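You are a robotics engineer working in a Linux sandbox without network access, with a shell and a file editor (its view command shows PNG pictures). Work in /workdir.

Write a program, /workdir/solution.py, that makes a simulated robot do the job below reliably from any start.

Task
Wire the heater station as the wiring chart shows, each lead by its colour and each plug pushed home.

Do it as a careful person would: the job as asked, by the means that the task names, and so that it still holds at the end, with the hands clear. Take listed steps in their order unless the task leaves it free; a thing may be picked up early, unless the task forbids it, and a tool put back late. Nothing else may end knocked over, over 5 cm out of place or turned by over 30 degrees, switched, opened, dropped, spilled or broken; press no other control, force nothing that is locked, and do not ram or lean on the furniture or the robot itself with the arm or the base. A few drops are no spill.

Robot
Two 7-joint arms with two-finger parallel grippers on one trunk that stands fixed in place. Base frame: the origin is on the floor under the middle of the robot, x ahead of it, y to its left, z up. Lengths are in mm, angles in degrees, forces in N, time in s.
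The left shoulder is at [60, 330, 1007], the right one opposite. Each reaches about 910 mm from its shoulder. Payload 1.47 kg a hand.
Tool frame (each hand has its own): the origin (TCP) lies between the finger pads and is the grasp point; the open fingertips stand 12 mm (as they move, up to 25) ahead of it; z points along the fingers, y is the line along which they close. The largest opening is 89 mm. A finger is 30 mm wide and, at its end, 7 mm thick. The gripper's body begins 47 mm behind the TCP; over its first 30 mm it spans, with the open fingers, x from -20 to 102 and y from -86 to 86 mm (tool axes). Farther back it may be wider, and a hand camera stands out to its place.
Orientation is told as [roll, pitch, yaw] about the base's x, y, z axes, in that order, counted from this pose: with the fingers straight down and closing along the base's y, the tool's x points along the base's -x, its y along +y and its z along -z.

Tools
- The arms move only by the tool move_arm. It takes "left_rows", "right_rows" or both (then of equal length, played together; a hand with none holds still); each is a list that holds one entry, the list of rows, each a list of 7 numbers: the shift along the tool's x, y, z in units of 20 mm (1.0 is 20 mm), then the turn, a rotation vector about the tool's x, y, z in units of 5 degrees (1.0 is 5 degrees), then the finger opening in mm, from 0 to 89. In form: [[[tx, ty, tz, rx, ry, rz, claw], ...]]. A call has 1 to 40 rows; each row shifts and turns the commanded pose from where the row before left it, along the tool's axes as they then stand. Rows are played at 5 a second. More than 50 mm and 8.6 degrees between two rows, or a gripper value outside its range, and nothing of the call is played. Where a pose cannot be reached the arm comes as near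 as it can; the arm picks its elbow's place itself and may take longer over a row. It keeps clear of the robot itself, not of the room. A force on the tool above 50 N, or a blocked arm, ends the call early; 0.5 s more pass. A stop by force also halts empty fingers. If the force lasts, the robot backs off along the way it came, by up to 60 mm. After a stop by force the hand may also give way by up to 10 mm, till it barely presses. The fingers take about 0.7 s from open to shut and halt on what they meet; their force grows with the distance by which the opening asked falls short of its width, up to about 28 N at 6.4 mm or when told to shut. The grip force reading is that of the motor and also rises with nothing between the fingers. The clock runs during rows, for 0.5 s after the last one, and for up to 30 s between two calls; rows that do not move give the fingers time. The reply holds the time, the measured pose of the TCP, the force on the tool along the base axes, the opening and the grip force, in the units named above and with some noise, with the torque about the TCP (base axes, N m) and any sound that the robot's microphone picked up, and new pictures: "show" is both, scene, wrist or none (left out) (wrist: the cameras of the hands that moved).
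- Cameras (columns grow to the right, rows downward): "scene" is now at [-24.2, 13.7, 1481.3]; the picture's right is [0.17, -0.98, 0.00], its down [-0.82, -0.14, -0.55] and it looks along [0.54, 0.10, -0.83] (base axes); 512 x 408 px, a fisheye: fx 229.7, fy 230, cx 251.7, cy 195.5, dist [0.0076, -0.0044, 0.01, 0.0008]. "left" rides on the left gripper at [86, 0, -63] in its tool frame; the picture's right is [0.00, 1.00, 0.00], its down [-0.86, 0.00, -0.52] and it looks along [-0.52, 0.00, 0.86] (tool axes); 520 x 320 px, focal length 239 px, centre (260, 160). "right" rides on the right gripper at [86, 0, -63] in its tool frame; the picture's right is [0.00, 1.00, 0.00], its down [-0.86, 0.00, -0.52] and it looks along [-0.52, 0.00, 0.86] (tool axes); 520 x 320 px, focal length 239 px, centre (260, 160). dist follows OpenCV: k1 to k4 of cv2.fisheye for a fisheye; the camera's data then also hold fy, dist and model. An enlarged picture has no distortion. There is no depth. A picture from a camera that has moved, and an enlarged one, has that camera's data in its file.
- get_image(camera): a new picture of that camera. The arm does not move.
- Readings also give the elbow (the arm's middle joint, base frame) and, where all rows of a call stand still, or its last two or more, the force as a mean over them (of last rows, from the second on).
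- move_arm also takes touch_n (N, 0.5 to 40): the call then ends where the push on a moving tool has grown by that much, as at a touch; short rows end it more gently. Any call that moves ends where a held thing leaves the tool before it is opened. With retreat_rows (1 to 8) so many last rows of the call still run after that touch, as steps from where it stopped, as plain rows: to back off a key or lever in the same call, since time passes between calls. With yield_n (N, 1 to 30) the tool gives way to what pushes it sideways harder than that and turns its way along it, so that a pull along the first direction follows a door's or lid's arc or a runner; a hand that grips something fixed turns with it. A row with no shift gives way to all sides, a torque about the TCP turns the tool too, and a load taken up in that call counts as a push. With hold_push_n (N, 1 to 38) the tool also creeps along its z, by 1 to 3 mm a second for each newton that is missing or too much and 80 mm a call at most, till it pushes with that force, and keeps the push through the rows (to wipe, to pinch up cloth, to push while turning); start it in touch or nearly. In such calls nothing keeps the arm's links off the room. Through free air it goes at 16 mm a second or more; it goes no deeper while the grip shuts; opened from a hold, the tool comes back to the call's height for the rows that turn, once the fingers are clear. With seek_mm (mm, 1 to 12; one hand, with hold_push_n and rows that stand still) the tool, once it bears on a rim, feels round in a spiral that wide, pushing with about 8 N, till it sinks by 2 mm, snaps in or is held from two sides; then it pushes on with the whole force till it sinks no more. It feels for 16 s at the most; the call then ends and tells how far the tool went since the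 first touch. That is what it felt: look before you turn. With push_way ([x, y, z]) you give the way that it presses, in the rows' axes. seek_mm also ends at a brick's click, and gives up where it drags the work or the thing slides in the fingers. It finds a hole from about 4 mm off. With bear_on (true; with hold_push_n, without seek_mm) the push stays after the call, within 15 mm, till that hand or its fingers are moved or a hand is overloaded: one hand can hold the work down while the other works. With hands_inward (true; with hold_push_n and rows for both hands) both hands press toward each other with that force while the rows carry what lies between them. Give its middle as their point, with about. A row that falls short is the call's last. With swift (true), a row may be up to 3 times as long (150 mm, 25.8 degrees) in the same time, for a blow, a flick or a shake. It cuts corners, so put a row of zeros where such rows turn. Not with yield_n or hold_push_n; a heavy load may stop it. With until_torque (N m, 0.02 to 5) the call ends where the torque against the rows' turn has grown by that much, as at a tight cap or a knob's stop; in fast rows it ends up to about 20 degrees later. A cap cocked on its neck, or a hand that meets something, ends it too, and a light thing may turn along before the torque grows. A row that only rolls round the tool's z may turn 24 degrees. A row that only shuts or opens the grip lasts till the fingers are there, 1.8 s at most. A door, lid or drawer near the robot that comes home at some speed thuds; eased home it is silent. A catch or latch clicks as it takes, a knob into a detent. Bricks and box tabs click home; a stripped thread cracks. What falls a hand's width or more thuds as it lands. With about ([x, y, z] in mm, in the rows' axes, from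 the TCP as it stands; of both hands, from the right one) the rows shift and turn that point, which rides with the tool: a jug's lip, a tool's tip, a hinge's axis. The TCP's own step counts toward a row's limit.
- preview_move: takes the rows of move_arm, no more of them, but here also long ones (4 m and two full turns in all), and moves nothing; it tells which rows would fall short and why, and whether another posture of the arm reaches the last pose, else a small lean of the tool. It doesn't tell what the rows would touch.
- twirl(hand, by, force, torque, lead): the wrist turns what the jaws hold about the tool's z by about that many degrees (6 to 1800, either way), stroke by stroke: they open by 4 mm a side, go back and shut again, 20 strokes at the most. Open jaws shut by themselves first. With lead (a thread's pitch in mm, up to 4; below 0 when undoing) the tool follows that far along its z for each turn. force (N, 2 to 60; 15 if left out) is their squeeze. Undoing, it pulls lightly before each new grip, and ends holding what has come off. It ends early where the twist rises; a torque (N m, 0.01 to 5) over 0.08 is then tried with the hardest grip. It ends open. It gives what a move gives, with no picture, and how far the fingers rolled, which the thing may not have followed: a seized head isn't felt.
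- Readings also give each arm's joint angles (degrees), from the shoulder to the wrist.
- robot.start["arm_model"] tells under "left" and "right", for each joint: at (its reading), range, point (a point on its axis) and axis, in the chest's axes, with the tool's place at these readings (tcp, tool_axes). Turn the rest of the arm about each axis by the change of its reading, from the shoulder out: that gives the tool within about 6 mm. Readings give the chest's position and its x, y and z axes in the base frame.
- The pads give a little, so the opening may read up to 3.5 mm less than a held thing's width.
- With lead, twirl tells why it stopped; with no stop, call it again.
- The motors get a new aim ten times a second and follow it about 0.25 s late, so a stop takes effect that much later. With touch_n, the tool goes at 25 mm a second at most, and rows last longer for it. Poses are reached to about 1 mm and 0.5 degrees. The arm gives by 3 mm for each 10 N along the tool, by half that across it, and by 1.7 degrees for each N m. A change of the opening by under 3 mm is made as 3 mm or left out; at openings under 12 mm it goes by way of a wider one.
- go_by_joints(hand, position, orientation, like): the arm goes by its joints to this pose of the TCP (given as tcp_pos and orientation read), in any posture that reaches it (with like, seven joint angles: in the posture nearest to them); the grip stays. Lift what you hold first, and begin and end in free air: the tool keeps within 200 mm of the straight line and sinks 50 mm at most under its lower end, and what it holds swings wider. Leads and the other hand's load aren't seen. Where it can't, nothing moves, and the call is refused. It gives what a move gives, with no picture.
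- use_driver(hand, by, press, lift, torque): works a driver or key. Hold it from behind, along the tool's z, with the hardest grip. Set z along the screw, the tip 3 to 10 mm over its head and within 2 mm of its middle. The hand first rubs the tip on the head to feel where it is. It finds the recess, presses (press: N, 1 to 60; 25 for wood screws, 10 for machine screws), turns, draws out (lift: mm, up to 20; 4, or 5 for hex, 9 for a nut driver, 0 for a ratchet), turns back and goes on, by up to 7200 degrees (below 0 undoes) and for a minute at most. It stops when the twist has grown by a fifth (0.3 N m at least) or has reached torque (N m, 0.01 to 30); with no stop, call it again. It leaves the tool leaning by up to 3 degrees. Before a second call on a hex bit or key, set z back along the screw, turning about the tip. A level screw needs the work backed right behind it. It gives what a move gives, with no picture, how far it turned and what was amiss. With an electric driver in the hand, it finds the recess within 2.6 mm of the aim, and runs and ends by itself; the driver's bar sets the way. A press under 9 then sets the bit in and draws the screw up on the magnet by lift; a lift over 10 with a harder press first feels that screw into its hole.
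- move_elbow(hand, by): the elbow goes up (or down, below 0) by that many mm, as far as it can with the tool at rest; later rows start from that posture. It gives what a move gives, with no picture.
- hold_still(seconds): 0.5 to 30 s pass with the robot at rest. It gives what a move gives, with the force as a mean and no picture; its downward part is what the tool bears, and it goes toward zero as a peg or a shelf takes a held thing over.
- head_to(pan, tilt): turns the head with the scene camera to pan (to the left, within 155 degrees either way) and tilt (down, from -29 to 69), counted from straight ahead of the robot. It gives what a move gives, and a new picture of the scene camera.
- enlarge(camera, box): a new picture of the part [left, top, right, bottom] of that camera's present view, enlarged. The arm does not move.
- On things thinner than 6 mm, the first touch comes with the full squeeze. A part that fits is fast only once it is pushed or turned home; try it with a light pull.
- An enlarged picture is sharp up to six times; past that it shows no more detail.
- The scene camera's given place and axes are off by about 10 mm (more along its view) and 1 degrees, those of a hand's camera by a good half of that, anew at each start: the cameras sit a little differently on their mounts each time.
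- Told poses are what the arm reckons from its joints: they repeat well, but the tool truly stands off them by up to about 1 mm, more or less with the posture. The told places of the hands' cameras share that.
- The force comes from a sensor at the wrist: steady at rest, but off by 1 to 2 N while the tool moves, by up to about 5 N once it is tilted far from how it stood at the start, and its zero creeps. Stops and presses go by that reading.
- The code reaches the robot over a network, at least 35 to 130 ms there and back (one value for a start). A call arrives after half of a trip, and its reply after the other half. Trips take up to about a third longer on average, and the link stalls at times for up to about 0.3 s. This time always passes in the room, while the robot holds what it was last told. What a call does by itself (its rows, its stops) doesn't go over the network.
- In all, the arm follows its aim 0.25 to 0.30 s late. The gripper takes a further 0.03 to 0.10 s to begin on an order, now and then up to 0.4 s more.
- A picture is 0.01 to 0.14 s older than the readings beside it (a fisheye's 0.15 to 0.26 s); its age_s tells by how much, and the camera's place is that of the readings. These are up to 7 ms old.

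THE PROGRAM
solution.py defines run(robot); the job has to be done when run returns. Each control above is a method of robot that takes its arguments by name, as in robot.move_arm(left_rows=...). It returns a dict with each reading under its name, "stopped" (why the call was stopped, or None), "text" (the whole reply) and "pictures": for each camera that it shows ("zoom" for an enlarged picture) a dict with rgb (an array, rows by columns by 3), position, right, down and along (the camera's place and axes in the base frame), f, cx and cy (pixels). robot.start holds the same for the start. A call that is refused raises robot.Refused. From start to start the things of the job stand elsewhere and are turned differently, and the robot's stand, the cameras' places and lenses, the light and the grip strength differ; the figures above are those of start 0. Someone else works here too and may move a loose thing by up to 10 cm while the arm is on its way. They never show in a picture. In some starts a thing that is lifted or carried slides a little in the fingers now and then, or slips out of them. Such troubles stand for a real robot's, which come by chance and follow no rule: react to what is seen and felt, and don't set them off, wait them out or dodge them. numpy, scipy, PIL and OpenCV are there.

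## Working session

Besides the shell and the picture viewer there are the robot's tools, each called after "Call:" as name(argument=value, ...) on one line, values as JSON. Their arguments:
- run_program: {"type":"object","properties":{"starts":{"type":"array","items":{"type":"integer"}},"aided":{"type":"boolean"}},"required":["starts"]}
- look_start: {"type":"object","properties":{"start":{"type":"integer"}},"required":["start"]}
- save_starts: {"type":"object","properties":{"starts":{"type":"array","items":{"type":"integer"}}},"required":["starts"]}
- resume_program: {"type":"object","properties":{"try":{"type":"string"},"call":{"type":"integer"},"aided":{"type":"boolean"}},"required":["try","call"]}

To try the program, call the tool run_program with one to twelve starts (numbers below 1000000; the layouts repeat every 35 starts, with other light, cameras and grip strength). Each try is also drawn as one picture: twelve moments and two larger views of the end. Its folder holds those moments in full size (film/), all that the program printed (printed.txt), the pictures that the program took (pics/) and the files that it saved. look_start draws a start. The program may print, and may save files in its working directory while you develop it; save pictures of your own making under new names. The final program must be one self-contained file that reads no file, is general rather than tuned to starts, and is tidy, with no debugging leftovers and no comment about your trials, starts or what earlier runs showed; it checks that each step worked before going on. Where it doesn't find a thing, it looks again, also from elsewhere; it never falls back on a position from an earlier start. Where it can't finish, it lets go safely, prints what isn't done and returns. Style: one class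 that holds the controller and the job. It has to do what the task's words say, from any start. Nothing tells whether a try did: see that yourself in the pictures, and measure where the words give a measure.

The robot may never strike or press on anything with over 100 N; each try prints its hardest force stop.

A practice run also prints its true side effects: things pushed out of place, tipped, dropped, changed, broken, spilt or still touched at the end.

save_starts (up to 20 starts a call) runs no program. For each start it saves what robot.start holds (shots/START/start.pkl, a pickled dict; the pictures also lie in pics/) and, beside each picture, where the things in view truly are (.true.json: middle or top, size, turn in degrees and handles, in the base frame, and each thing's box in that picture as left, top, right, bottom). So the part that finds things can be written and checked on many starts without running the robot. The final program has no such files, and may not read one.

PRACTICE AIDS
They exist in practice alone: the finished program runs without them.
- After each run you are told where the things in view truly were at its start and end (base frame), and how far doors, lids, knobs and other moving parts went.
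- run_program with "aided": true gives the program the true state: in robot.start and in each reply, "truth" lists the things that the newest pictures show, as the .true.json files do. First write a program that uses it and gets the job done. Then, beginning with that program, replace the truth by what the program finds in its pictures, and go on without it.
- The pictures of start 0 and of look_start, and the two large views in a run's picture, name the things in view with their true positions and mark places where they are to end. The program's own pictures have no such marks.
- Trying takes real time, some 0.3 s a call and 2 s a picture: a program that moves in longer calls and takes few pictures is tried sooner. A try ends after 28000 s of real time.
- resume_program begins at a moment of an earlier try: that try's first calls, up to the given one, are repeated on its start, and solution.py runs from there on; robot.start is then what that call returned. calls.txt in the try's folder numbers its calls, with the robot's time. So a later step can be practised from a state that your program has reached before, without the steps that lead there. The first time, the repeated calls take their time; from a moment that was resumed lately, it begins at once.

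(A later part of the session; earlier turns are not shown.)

View /workdir/pics/m0.png

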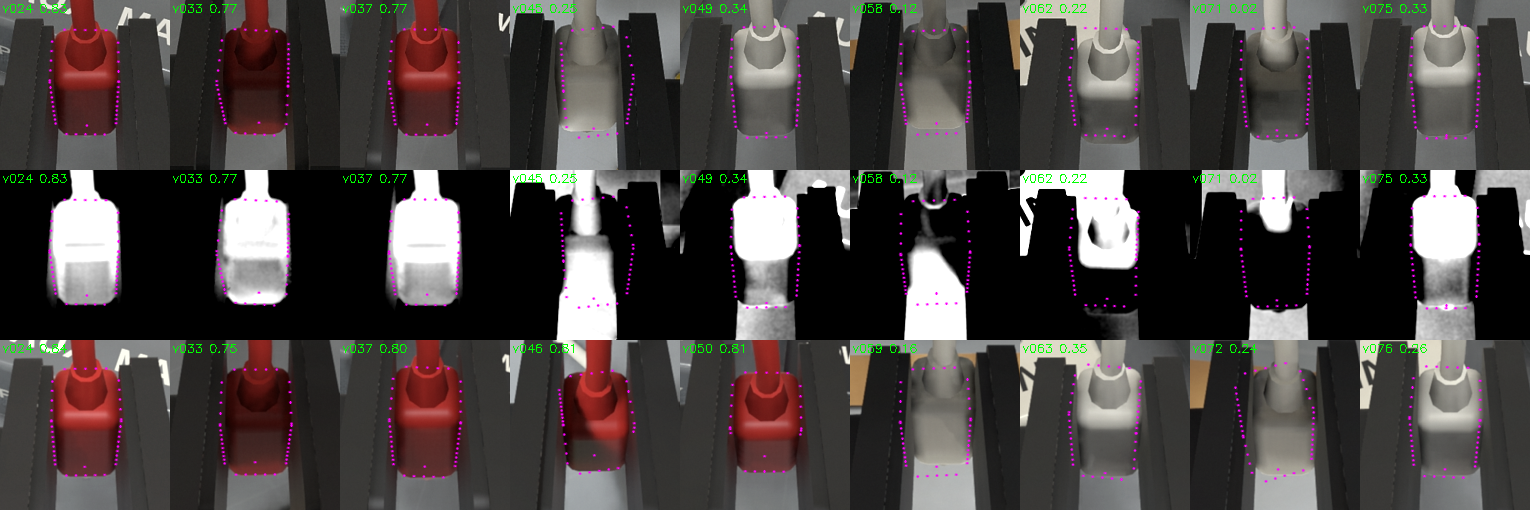

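```bash
cd /workdir && ls && ls src dev && wc -l src/*.py && cat src/00_head.py src/10_motion.py src/20_camera.py
```

```text
__pycache__
dev
pics
runs
shots
solution.py
src
start0
dev:
base.py
e1.py
e2.py
e3.py
e4.py
e5.py
e6.py
e7.py
geo.py
hook.py
kin.py
mk.sh
mont.py
off.py
sub.py

src:
00_head.py
10_motion.py
20_camera.py
30_sockets.py
40_room.py
50_plugs.py
60_plan.py
70_job.py
   45 src/00_head.py
  183 src/10_motion.py
   62 src/20_camera.py
  163 src/30_sockets.py
  118 src/40_room.py
  212 src/50_plugs.py
  158 src/60_plan.py
  168 src/70_job.py
 1109 total
"""Wire the heater station: five leads, ten plugs, as the wiring chart shows.

Lengths are in mm and angles in degrees unless a name says otherwise.  A pose is a pair
(position, rotation matrix) in the base frame.  A plug's own frame has its origin in the middle
of the face that carries the pin, and x along the pin.  A socket is named (device, number), the
sockets of a device being counted from the left.
"""
import itertools

import cv2
import numpy as np
from scipy import ndimage, optimize
from scipy.spatial import cKDTree
from scipy.spatial.transform import Rotation

HANDS = ("left", "right")
SIDE = {"left": 1.0, "right": -1.0}
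UP = np.array([0.0, 0.0, 1.0])
TOOL_DOWN = np.diag([-1.0, 1.0, -1.0])

# Each device: the colour of its top over that of the board, how many sockets it has, its case
# (x, y, half depth, half width) and what stands on it (x, y, radius, height), from its sockets' middle.
DEVICES = {
    "jar warmer": ((1.50, 1.47, 1.37), 1, (28, 15, 60, 43), (50, 15, 32, 5)),
    "power supply": ((0.86, 0.87, 0.88), 2, (28, 0, 60, 43), None),
    "controller": ((0.38, 0.38, 0.38), 4, (28, 0, 60, 80), (63, -37, 13, 13)),
    "coil stand": ((0.79, 0.55, 0.37), 1, (-8, -28, 28, 50), (-5, -58, 19, 51)),
    "heat probe": ((0.46, 0.92, 0.98), 1, (-8, -28, 28, 50), (-5, -58, 17, 59)),
    "wand dock": ((0.54, 0.42, 0.75), 1, (28, -15, 60, 35), (58, -15, 11, 76)),
}
CASE_HEIGHT = 40.0

# Each lead: the hues and the strength of its colour, the length of its pins and of its cord.
LEADS = {
    "red": ((-14, 12), 0.50, 10.0, 250.0),
    "white": (None, None, 10.0, 250.0),
    "green": ((105, 162), 0.36, 14.0, 250.0),
    "yellow": ((39, 66), 0.56, 10.0, 290.0),
    "blue": ((205, 242), 0.46, 10.0, 290.0),
}
PLUG_LENGTH, PLUG_HALF, PLUG_ROUNDING, SLEEVE_END = 25.3, 6.45, 2.4, 35.0
PLUG_MIDDLE = np.array([-PLUG_LENGTH / 2, 0.0, 0.0])
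FINGER_TIP, FINGER_HALF = 24.5, 15.0
OPEN_TO_TAKE, OPEN_TO_LEAVE = 30.0, 24.0

class Wiring:
    """The controller of the two arms and the wiring job."""

    def __init__(self, robot):
        self.robot = robot
        self.state = robot.start
        self.aim = {hand: self.pose(hand) for hand in HANDS}
        self.claw = {hand: min(89.0, self.state[hand + "_finger_gap"]) for hand in HANDS}
        self.heard = ""
        self.mount = {}
        for hand in HANDS:
            picture = robot.start["pictures"][hand]
            place, axes = self.pose(hand)
            self.mount[hand] = (axes.T @ (picture["position"] - place), axes.T @ self.camera_axes(picture))
        self.mount_error = {hand: np.zeros(6) for hand in HANDS}
        self.tint = {hand: np.ones(3, np.float32) for hand in HANDS}
        self.level = 790.0
        self.sockets = {}
        self.facing = {}
        self.filled = {}
        self.cords = {}
        self.chart = None

    # ------------------------------------------------------------------ geometry

    @staticmethod
    def turn(axis, degrees):
        return Rotation.from_euler(axis, degrees, degrees=True).as_matrix()

    @staticmethod
    def unit(vector):
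        return vector / np.maximum(np.linalg.norm(vector, axis=-1, keepdims=True), 1e-9)

    @staticmethod
    def angle_between(axes, other):
        return np.degrees(Rotation.from_matrix(axes.T @ other).magnitude())

    @staticmethod
    def compose(outer, inner):
        return outer[0] + outer[1] @ inner[0], outer[1] @ inner[1]

    @staticmethod
    def invert(pose):
        return -pose[1].T @ pose[0], pose[1].T

    @staticmethod
    def steps(start, end, step, turn_step):
        """Poses along the straight way from start (left out) to end."""
        spin = Rotation.from_matrix(start[1].T @ end[1]).as_rotvec()
        count = int(max(1, np.ceil(np.linalg.norm(end[0] - start[0]) / step),
                        np.ceil(np.degrees(np.linalg.norm(spin)) / turn_step)))
        shares = np.arange(1, count + 1) / count
        turns = Rotation.from_rotvec(shares[:, None] * spin).as_matrix()
        return [(start[0] + share * (end[0] - start[0]), start[1] @ turned) for share, turned in zip(shares, turns)]

    # ------------------------------------------------------------------ moving

    def pose(self, hand):
        return (np.array(self.state[hand + "_tcp_pos"], float),
                self.turn("xyz", self.state[hand + "_orientation"]) @ TOOL_DOWN)

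    def joints(self, hand):
        return np.radians(self.state[hand + "_joint angles"])

    def note(self, reply):
        self.state = reply
        self.heard += " ".join(line for line in reply["text"].splitlines() if line.startswith("heard"))
        return reply

    def rows(self, hand, poses):
        rows, last = [], self.aim[hand]
        for pose in poses:
            shift = last[1].T @ (pose[0] - last[0]) / 20.0
            spin = np.degrees(Rotation.from_matrix(last[1].T @ pose[1]).as_rotvec()) / 5.0
            rows.append([float(value) for value in (*shift, *spin, self.claw[hand])])
            last = pose
        return rows

    def way(self, hand, waypoints, step, turn_step):
        poses = [self.aim[hand]]
        for waypoint in waypoints:
            poses += self.steps(poses[-1], waypoint, step, turn_step)
        return poses[1:]

    def move(self, hand, *waypoints, step=30.0, turn_step=6.0, **options):
        """Lead the tool straight through the waypoints; True if it was neither stopped nor fell short."""
        poses = self.way(hand, waypoints, step, turn_step)
        for first in range(0, len(poses), 40):
            part = poses[first:first + 40]
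            start = self.aim[hand]
            reply = self.note(self.robot.move_arm(**{hand + "_rows": [self.rows(hand, part)]}, **options))
            place, axes = self.pose(hand)
            if reply["stopped"] and "row's line" in reply["stopped"]:
                line = [pose for before, after in zip([start] + part, part) for pose in self.steps(before, after, 0.1, 90)]
                self.aim[hand] = min([start] + line, key=lambda pose: np.linalg.norm(pose[0] - place))
                return False
            if reply["stopped"] or np.linalg.norm(place - part[-1][0]) > 12 or self.angle_between(axes, part[-1][1]) > 4:
                self.aim[hand] = (place, axes)
                return False
            self.aim[hand] = part[-1]
        return True

    def in_reach(self, hand, *waypoints):
        poses = self.way(hand, waypoints, 60.0, 15.0)
        if len(poses) > 40:
            poses = waypoints
        try:
            return "every row is in reach" in self.robot.preview_move(**{hand + "_rows": [self.rows(hand, poses)]})["text"]
        except self.robot.Refused:
            return False

    def set_fingers(self, hand, opening):
        self.claw[hand] = float(opening)
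        self.note(self.robot.move_arm(**{hand + "_rows": [self.rows(hand, [self.aim[hand]] * 4)]}))

    def swing(self, hand, pose, joints=None):
        """Go through free air by the joints, ending in the posture nearest to the given one."""
        if joints is None:
            joints = self.posture(hand, pose)
        if joints is None:
            return False
        angles = Rotation.from_matrix(pose[1] @ TOOL_DOWN).as_euler("xyz", degrees=True)
        try:
            self.note(self.robot.go_by_joints(hand=hand, position=pose[0].tolist(), orientation=angles.tolist(),
                                              like=np.degrees(joints).tolist()))
        except self.robot.Refused:
            return False
        arrived = not self.state["stopped"] and np.linalg.norm(self.pose(hand)[0] - pose[0]) < 6
        self.aim[hand] = pose if arrived else self.pose(hand)
        return arrived

    # ------------------------------------------------------------------ the arm's model

    def forward(self, hand, joints):
        """Tool places and axes, and the joints' points and axes, for many postures at once."""
        model = self.robot.start["arm_model"][hand]
        chest = np.array(self.robot.start["chest position"])
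        points, hinges = np.array(model["point"]) + chest, self.unit(np.array(model["axis"]))
        change = joints - np.radians(model["at"])
        axes, shift = np.tile(np.eye(3), (len(joints), 1, 1)), np.zeros((len(joints), 3))
        joint_points, joint_axes = [], []
        for index in range(7):
            joint_points.append(axes @ points[index] + shift)
            joint_axes.append(axes @ hinges[index])
            axes = axes @ Rotation.from_rotvec(change[:, index, None] * hinges[index]).as_matrix()
            shift = joint_points[-1] - axes @ points[index]
        return (axes @ (np.array(model["tcp"]) + chest) + shift, axes @ np.array(model["tool_axes"]).T,
                np.stack(joint_points, 1), np.stack(joint_axes, 1))

    def solve(self, hand, places, axes, joints, rounds):
        """Damped inverse kinematics for many poses at once: the postures, and which of them arrive."""
        limits = np.radians(self.robot.start["arm_model"][hand]["range"]) + np.radians([6.0, -6.0])
        limits[3, 0] = np.radians(28.0)
        for _ in range(rounds + 1):
            tool, tool_axes, points, hinges = self.forward(hand, joints)
            miss = axes @ tool_axes.transpose(0, 2, 1)
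            error = np.hstack([(places - tool) / 300.0, Rotation.from_matrix(miss).as_rotvec()])
            jacobian = np.concatenate([np.cross(hinges, tool[:, None] - points) / 300.0, hinges], 2)
            normal = jacobian.transpose(0, 2, 1) @ jacobian + 2e-3 * np.eye(6)
            change = (jacobian @ np.linalg.solve(normal, error[..., None]))[..., 0]
            change *= np.minimum(1.0, 0.4 / np.maximum(np.abs(change).max(1, keepdims=True), 1e-9))
            joints = np.clip(joints + change, limits[:, 0], limits[:, 1])
        return joints, np.abs(error).max(1) < 0.01

    def seed_postures(self, hand, places, axes):
        """Elbow-up postures that roughly face the poses, with the last joint wound to suit."""
        wrists = places - 247.0 * axes[:, :, 2]
        bearing = np.arctan2(wrists[:, 1] - 330.0 * SIDE[hand], wrists[:, 0] - 60.0)
        joints = np.tile(np.radians([0.0, 25.0, 0.0, 95.0, 0.0, 70.0, 0.0]), (len(places), 1))
        joints[:, 0] = -SIDE[hand] * bearing
        _, tool_axes, _, hinges = self.forward(hand, joints)
        quaternion = Rotation.from_matrix(axes @ tool_axes.transpose(0, 2, 1)).as_quat()
        twist = 2.0 * np.arctan2(np.sum(quaternion[:, :3] * hinges[:, 6], 1), quaternion[:, 3])
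        joints[:, 6] = np.clip((twist + np.pi) % (2.0 * np.pi) - np.pi, -2.9, 2.9)
        return joints

    def posture(self, hand, pose):
        places, axes = np.tile(pose[0], (3, 1)), np.tile(pose[1], (3, 1, 1))
        seeds = self.seed_postures(hand, places, axes)
        seeds[1:, 6] = (-2.6, 2.6)
        joints, arrived = self.solve(hand, places, axes, seeds, 30)
        return joints[np.argmax(arrived)] if arrived.any() else None

    # ------------------------------------------------------------------ cameras

    @staticmethod
    def camera_axes(picture):
        return Rotation.from_matrix(np.column_stack([picture[key] for key in ("right", "down", "along")])).as_matrix()

    def camera(self, view, error=None):
        """The pose of the camera that took a view, with its mounting error taken out."""
        error = self.mount_error[view["hand"]] if error is None else error
        return self.compose(view["told"], (error[:3], Rotation.from_rotvec(np.radians(error[3:])).as_matrix()))

    def project(self, view, points, camera=None):
        place, axes = camera or self.camera(view)
        local = (np.asarray(points) - place) @ axes
        return local[..., :2] / np.maximum(local[..., 2:], 1.0) * view["f"] + view["centre"]

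    def rays(self, view, pixels):
        flat = (np.asarray(pixels) - view["centre"]) / view["f"]
        return self.unit(np.concatenate([flat, np.ones_like(flat[..., :1])], -1) @ self.camera(view)[1].T)

    def on_level(self, view, pixels, height):
        place, rays = self.camera(view)[0], self.rays(view, pixels)
        return place + rays * ((height - place[2]) / rays[..., 2:])

    def as_view(self, hand, picture):
        return {"hand": hand, "rgb": np.asarray(picture["rgb"], np.float32) / self.tint[hand], "f": float(picture["f"]),
                "centre": np.array([picture["cx"], picture["cy"]]) - 0.5,
                "told": (np.array(picture["position"], float), self.camera_axes(picture)),
                "tool": self.pose(hand)}

    def photo(self, hand):
        return self.as_view(hand, self.robot.get_image(camera=hand)["pictures"][hand])

    def close_up(self, hand, point, height):
        """An enlarged view about a point that spans at least the given height there."""
        wide = self.robot.start["pictures"][hand]
        view = {"hand": hand, "told": self.compose(self.pose(hand), self.mount[hand]), "f": wide["f"],
                "centre": np.array([wide["cx"], wide["cy"]])}
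        size = np.array(wide["rgb"].shape[1::-1], float)
        depth = np.linalg.norm(point - view["told"][0])
        box = size * np.clip(height * wide["f"] / depth / size[1], 1 / 6, 1.0)
        corner = np.clip(self.project(view, point) - box / 2, 0, size - box)
        reply = self.robot.enlarge(camera=hand, box=[int(round(edge)) for edge in (*corner, *(corner + box))])
        return self.as_view(hand, reply["pictures"]["zoom"])

    def look_pose(self, hand, eye, target, bearing):
        """The tool pose whose camera stands at eye and sees target clear of the fingers.

        The bearing is the way, about the vertical, from the camera toward the fingers."""
        along = self.unit(np.asarray(target, float) - eye)
        right = self.unit(np.cross(self.turn("z", bearing) @ [1.0, 0.0, 0.0] + UP * np.hypot(*along[:2]) * 1e-3, along))
        axes = np.column_stack([right, np.cross(along, right), along]) @ self.turn("x", -7.0)
        return self.compose((np.asarray(eye, float), axes), self.invert(self.mount[hand]))

    def flatten(self, view, origin, across, down, size):
        """The picture of a plane, with the given steps per column and row, and where it holds data."""
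        columns, rows = np.meshgrid(np.arange(size[0]), np.arange(size[1]))
        points = origin + columns[..., None] * np.asarray(across) + rows[..., None] * np.asarray(down)
        pixels = self.project(view, points).astype(np.float32)
        seen = np.all((pixels > 0) & (pixels < np.array(view["rgb"].shape[1::-1]) - 1), -1)
        return cv2.remap(view["rgb"], pixels, None, cv2.INTER_LINEAR, borderMode=cv2.BORDER_REPLICATE), seen
```

```bash
cd /workdir && cat src/30_sockets.py src/40_room.py
```

```text
    # ------------------------------------------------------------------ sockets and devices

    def plan_view(self, view, middle, half_x, half_y, step):
        """A view laid flat on the level of middle, far side up; also gives pixel -> place."""
        origin = middle + [half_x, half_y, 0.0]
        size = (int(2 * half_y / step) + 1, int(2 * half_x / step) + 1)
        flat, seen = self.flatten(view, origin, [0, -step, 0], [-step, 0, 0], size)
        return flat, seen, lambda column, row: origin - [row * step, column * step, 0.0]

    @staticmethod
    def peak_offset(scores, row, column):
        """Where a peak lies between the pixels, as (columns, rows)."""
        shifts = []
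        for low, top, high in (scores[row, column - 1:column + 2], scores[row - 1:row + 2, column]):
            shifts.append(0.5 * (low - high) / min(low - 2 * top + high, -1e-9))
        return np.clip(shifts, -1.0, 1.0)

    def find_sockets(self, view, middle, half_x, half_y, step=0.5, reach=8.5):
        """Round dark holes on the level of middle: spots whose shading depends on the radius alone."""
        flat, seen, place_of = self.plan_view(view, middle, half_x, half_y, step)
        grey = cv2.GaussianBlur(flat.mean(2), (0, 0), 0.35 / step)
        grey -= grey.mean()
        half = int(reach / step)
        radius = np.hypot(*np.mgrid[-half:half + 1, -half:half + 1]) * step
        disc = (radius <= reach).astype(np.float32)
        disc /= disc.sum()
        mean = cv2.filter2D(grey, -1, disc)
        spread = cv2.filter2D(grey * grey, -1, disc) - mean * mean
        explained, means = np.zeros_like(grey), []
        for inner, outer in zip([-1.0, *np.arange(1.3, 4.9, 0.5)], [*np.arange(1.3, 4.9, 0.5), reach]):
            ring = ((radius > inner) & (radius <= outer)).astype(np.float32)
            means.append(cv2.filter2D(grey, -1, ring / ring.sum()))
            explained += disc[ring > 0].sum() * (means[-1] - mean) ** 2
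        scores = explained / (spread + 2.0)
        hollow = np.max(means[1:], 0) - means[0]
        whole = cv2.erode(seen.astype(np.uint8), np.ones((half + 3, half + 3), np.uint8), borderValue=0) > 0
        peaks = (scores == cv2.dilate(scores, np.ones((half, half), np.uint8))) & (scores > 0.7) & (hollow > 8) & whole
        sockets = []
        for row, column in zip(*np.nonzero(peaks)):
            place = place_of(*(np.array([column, row]) + self.peak_offset(scores, row, column)))
            around = np.median(cv2.getRectSubPix(flat, radius.shape, (float(column), float(row)))[radius > 5.5], 0)
            sockets.append({"place": place, "pixel": self.project(view, place), "score": scores[row, column],
                            "colour": around, "device": self.device_of(around / self.grey_of(view)), "view": view})
        return sorted(sockets, key=lambda socket: -socket["score"])

    @staticmethod
    def grey_of(view):
        """The colour that the grey work board has in a view."""
        if "grey" not in view:
            pixels = view["rgb"][::3, ::3].reshape(-1, 3)
            dull = pixels[(np.ptp(pixels, axis=1) < 0.25 * pixels.max(1)) & (pixels.mean(1) > 70)]
            view["grey"] = np.median(dull, 0) if len(dull) > 50 else np.full(3, 128.0)
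        return view["grey"]

    @staticmethod
    def device_of(colour):
        def unlikeness(device):
            ratio = np.log(np.maximum(colour, 0.01) / DEVICES[device][0])
            return np.hypot(ratio.mean(), 3.0 * ratio.std())
        return min(DEVICES, key=unlikeness)

    def sockets_in(self, view):
        """All open sockets that a view shows, the clearest first."""
        rows, columns = view["rgb"].shape[:2]
        eye = self.camera(view)[0]
        rays = self.rays(view, np.array([[0, 0], [columns, 0], [0, rows], [columns, rows]], float))
        places = eye + rays * (eye[2] - self.level) / np.maximum(-rays[:, 2:], 0.5)
        low, high = places.min(0), places.max(0)
        return self.find_sockets(view, np.array([*(low + high)[:2] / 2, self.level]), *(high - low)[:2] / 2)

    def name_sockets(self, found):
        """Name the sockets of every device whose open sockets are all among those found."""
        named = {}
        for device, (_, count, _, _) in DEVICES.items():
            names = [(device, number) for number in range(count) if (device, number) not in self.filled]
            holes = []
            for socket in sorted(found, key=lambda socket: -socket["score"]):
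                if socket["device"] == device and socket["score"] > 0.78 \
                        and all(np.linalg.norm(socket["place"] - other) > 15 for other in holes):
                    holes.append(socket["place"])
            holes = sorted(holes[:len(names)], key=lambda place: -place[1])
            gaps = np.linalg.norm(np.diff(holes, axis=0), axis=1) if len(holes) > 1 else []
            if len(holes) == len(names) and np.allclose(gaps, 39.0 * np.diff([name[1] for name in names]), atol=6):
                named.update(zip(names, holes))
        return named

    def sightings(self, found, known):
        """Pair found sockets with the known sockets next to them."""
        return [(name, socket) for socket in found for name, place in known.items()
                if socket["device"] == name[0] and np.linalg.norm(socket["place"] - place) < 18]

    def adjust(self, sightings):
        """Fit both cameras' mounting errors and the sockets' places to the sightings."""
        names = list(self.sockets)
        which = [names.index(name) for name, _ in sightings]
        views = [socket["view"] for _, socket in sightings]
        hands = [HANDS.index(view["hand"]) for view in views]
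        eyes, axes = (np.array([view["told"][part] for view in views]) for part in (0, 1))
        slopes = np.array([(socket["pixel"] - view["centre"]) / view["f"] for (_, socket), view in zip(sightings, views)])
        guess = np.concatenate([*(self.mount_error[hand] for hand in HANDS), [self.level],
                                *(place[:2] for place in self.sockets.values())])

        def unpack(values):
            return values[:12].reshape(2, 6), np.column_stack([values[13:].reshape(-1, 2), np.full(len(names), values[12])])

        def misses(values):
            errors, places = unpack(values)
            local = np.einsum("ni,nij->nj", places[which] - eyes, axes) - errors[hands, :3]
            local = Rotation.from_rotvec(np.radians(errors[hands, 3:])).apply(local, inverse=True)
            return np.concatenate([(local[:, :2] - slopes * local[:, 2:]).ravel(), 1e-3 * (values - guess),
                                   (errors * 0.3 / [4.0, 4.0, 6.0, 0.5, 0.5, 0.5]).ravel()])

        errors, places = unpack(optimize.least_squares(misses, guess, loss="soft_l1", f_scale=0.7).x)
        self.mount_error, self.sockets, self.level = dict(zip(HANDS, errors)), dict(zip(names, places)), places[0, 2]

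    def middle_of(self, device):
        return np.mean([place for name, place in self.sockets.items() if name[0] == device], 0)

    def set_facing(self):
        """The way that each device is turned: by its row of sockets, or else like the controller."""
        for device, (_, count, _, _) in DEVICES.items():
            first, last = ((device, 0), (device, count - 1)) if count > 1 else (("controller", 0), ("controller", 3))
            row = self.sockets[first] - self.sockets[last]
            self.facing[device] = self.turn("z", np.degrees(np.arctan2(-row[0], row[1])))

    def survey(self):
        """Find all sockets, and from them how the hand cameras really sit."""
        found, sightings = {hand: [] for hand in HANDS}, []
        total = sum(device[1] for device in DEVICES.values())
        for ahead, aside in ((690, 190), (570, 190), (790, 190), (640, 300), (740, 80)):
            for hand in HANDS:
                side = SIDE[hand]
                if self.look_from(hand, [min(ahead - 180, 560), side * max(aside, 190), self.level + 350],
                                  [ahead, side * (aside - 40), self.level]):
                    for across in (aside - 280, aside - 70, aside + 140):
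                        found[hand] += self.sockets_in(self.close_up(hand, np.array([ahead, side * across, self.level]), 230))
            named = {hand: self.name_sockets(found[hand]) for hand in HANDS}
            self.sockets = {**named["right"], **named["left"]}
            if len(self.sockets) == total:
                break
        else:
            self.sockets = {}
            return False
        for hand in HANDS:
            sightings += self.sightings(found[hand], {**self.sockets, **named[hand]})
        self.adjust(sightings)
        self.set_facing()
        for hand in HANDS:
            side = SIDE[hand]
            target = self.middle_of("controller") + [0, 70 * side, 0]
            self.make_way(hand)
            for eye, bearing in (((-130, -100 * side, 210), 55 * side), ((-70, 40 * side, 230), 180),
                                 ((-110, 150 * side, 200), -100 * side)):
                if self.look_from(hand, target + eye, target, bearing):
                    sightings += self.sightings(self.sockets_in(self.close_up(hand, target, 190)), self.sockets)
                    self.adjust(sightings)
            greys = [socket["colour"] for name, socket in sightings
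                     if socket["view"]["hand"] == hand and name[0] in ("power supply", "controller")]
            if greys:
                self.tint[hand] = (np.mean(greys, 0) / np.mean(greys)).astype(np.float32)
        self.set_facing()
        return True

    # ------------------------------------------------------------------ keeping clear

    @staticmethod
    def hand_balls(gap):
        """Balls (x, y, z, radius; tool frame) that fill the hand at a finger opening."""
        half = gap / 2.0
        tip = FINGER_TIP if gap < 50 else 18.0
        balls = []
        for side in (-1.0, 1.0):
            balls += [(x, side * (half + y), tip, 0.0) for x in (-FINGER_HALF, FINGER_HALF) for y in (0.0, 7.0)]
            balls += [(x, side * (half + 3.5), tip - z, 3.5) for x in (-11.5, -4, 4, 11.5) for z in (3.5, 11, 20, 30, 40)]
            balls += [(x, side * (half + 7), tip - z, 6.0) for x in (-6, 6) for z in (16, 27, 38)]
            balls += [(0, side * (half + 14 + share * (32 - 0.2 * half)), -18 - 24 * share, 11.0) for share in (0, 0.5, 1)]
            balls += [(x, side * y, -58, 10.0) for x in (-13, 13) for y in (15, 45)]
            balls += [(0, side * 30, -75, 26.0), (0, side * 22, -108, 31.0), (0, side * 8, -145, 37.0)]
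        balls += [(0, 0, -190, 42.0), (0, 0, -235, 48.0), (-42, 0, -104, 26.0), (96, 0, -85, 22.0)]
        balls += [(50, 0, -113, 8.0), (65, 0, -104, 8.0), (80, 0, -95, 8.0)]
        return np.array(balls)

    @staticmethod
    def to_block(local, half):
        beyond = np.abs(local) - half
        return np.linalg.norm(np.maximum(beyond, 0), axis=-1) + np.minimum(beyond.max(-1), 0)

    def to_post(self, points, foot, radius, height):
        local = points - foot
        return self.to_block(np.stack([np.hypot(local[..., 0], local[..., 1]), local[..., 2]], -1), [radius, height])

    def to_solids(self, points, board=True):
        """How far points are from the board, the devices, the seated plugs and the chart."""
        distance = points[..., 2] - (self.level - CASE_HEIGHT) if board else np.full(points.shape[:-1], 1e3)
        for device, axes in self.facing.items():
            _, _, case, post = DEVICES[device]
            local = (points - self.middle_of(device)) @ axes
            distance = np.minimum(distance, self.to_block(local - [*case[:2], -CASE_HEIGHT], [*case[2:], CASE_HEIGHT]))
            if post:
                distance = np.minimum(distance, self.to_post(local, [*post[:2], 0], *post[2:]))
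        for name in self.filled:
            distance = np.minimum(distance, self.to_post(points, self.sockets[name], 7.5, SLEEVE_END))
        return np.minimum(distance, self.to_chart(points)) if self.chart else distance

    def to_chart(self, points):
        return self.to_block((points - self.chart[0]) @ self.chart[1], self.chart[2])

    def hand_room(self, poses, gap, distance):
        """The least distance of the hand at each pose, by a function that gives it for points."""
        balls = self.hand_balls(gap)
        places, axes = np.array([pose[0] for pose in poses]), np.array([pose[1] for pose in poses])
        return (distance(places[:, None] + balls[:, :3] @ axes.transpose(0, 2, 1)) - balls[:, 3]).min(1)

    def crowding(self, poses, gap, distance):
        """For each pose: 0 where the hand has all the room it should, 1 where it touches, more beyond."""
        balls = self.hand_balls(gap)
        wanted = np.clip(1.0 + 0.2 * (FINGER_TIP - balls[:, 2] - balls[:, 3]), 1.0, 15.0)
        places, axes = np.array([pose[0] for pose in poses]), np.array([pose[1] for pose in poses])
        room = distance(places[:, None] + balls[:, :3] @ axes.transpose(0, 2, 1)) - balls[:, 3]
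        return np.maximum(np.where(room > 0, 1 - room / wanted, 1 - room / 15.0), 0).max(1)

    def arm_room(self, hand, joints):
        """The least distance of the forearm and wrist from the solids, in each posture."""
        points = self.forward(hand, joints)[2]
        elbow, wrist = points[:, 3, None], points[:, 5, None]
        line = elbow + np.linspace(0, 1, 6)[:, None] * (wrist - elbow)
        return self.to_solids(line).min(1) - 60.0

    def to_cords(self, but=None):
        """A function that gives the distance of points from the leads as they were last seen."""
        return self.to_cloud(np.vstack([np.zeros((0, 3))] + [cloud for colour, cloud in self.cords.items() if colour != but]))

    @staticmethod
    def to_cloud(cloud):
        tree = cKDTree(np.vstack([cloud, np.zeros(3)]))
        return lambda points: np.minimum(tree.query(points, distance_upper_bound=90.0)[0], 90.0)

    def swing_room(self, hand, start, end):
        """The least room that the hand has while the joints go evenly from one posture to another."""
        joints = start + np.linspace(0, 1, 25)[:, None] * (end - start)
        poses, cords = list(zip(*self.forward(hand, joints)[:2])), self.to_cords()
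        return min(self.hand_room(poses, self.claw[hand], lambda points: np.minimum(self.to_solids(points), cords(points))).min(),
                   self.arm_room(hand, joints).min())

    def travel(self, hand, pose, joints=None):
        """Bring the empty hand to a pose through free air, by way of higher poses if need be."""
        joints = self.posture(hand, pose) if joints is None else joints
        if joints is None:
            return False
        start, now = self.aim[hand], self.joints(hand)
        for lift in (0.0, 140.0, 200.0, 260.0):
            ends = [(place + UP * max(0.0, self.level + lift - place[2]), axes) for place, axes in (start, pose)]
            postures, arrived = self.solve(hand, np.array([end[0] for end in ends]), np.array([end[1] for end in ends]),
                                           np.array([now, joints]), 12)
            if not arrived.all() or self.swing_room(hand, *postures) < 20:
                continue
            if ends[0][0][2] > start[0][2] + 1 and not self.move(hand, ends[0], touch_n=6):
                return False
            if not self.swing(hand, ends[1], postures[1]):
                return False
            return ends[1][0][2] < pose[0][2] + 1 or self.move(hand, pose, touch_n=6)
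        return False

    def look_from(self, hand, eye, target, bearing=None):
        """Bring a hand's camera to eye, looking at target."""
        eye, target = np.asarray(eye, float), np.asarray(target, float)
        bearing = np.degrees(np.arctan2(*(target - eye)[1::-1])) if bearing is None else bearing
        for change in (0, 35, -35, 70, -70, 120, -120):
            pose = self.look_pose(hand, eye, target, bearing + change)
            if self.hand_room([pose], self.claw[hand], self.to_solids)[0] > 35 and self.travel(hand, pose):
                return True
        return False

    def park(self, hand):
        pose = (np.array([380.0, 400.0 * SIDE[hand], self.level + 290]), self.turn("z", 90 * SIDE[hand]) @ TOOL_DOWN)
        return np.linalg.norm(self.aim[hand][0] - pose[0]) < 20 or self.travel(hand, pose)

    def make_way(self, hand):
        """Park the other hand."""
        return self.park(HANDS[1 - HANDS.index(hand)])
```

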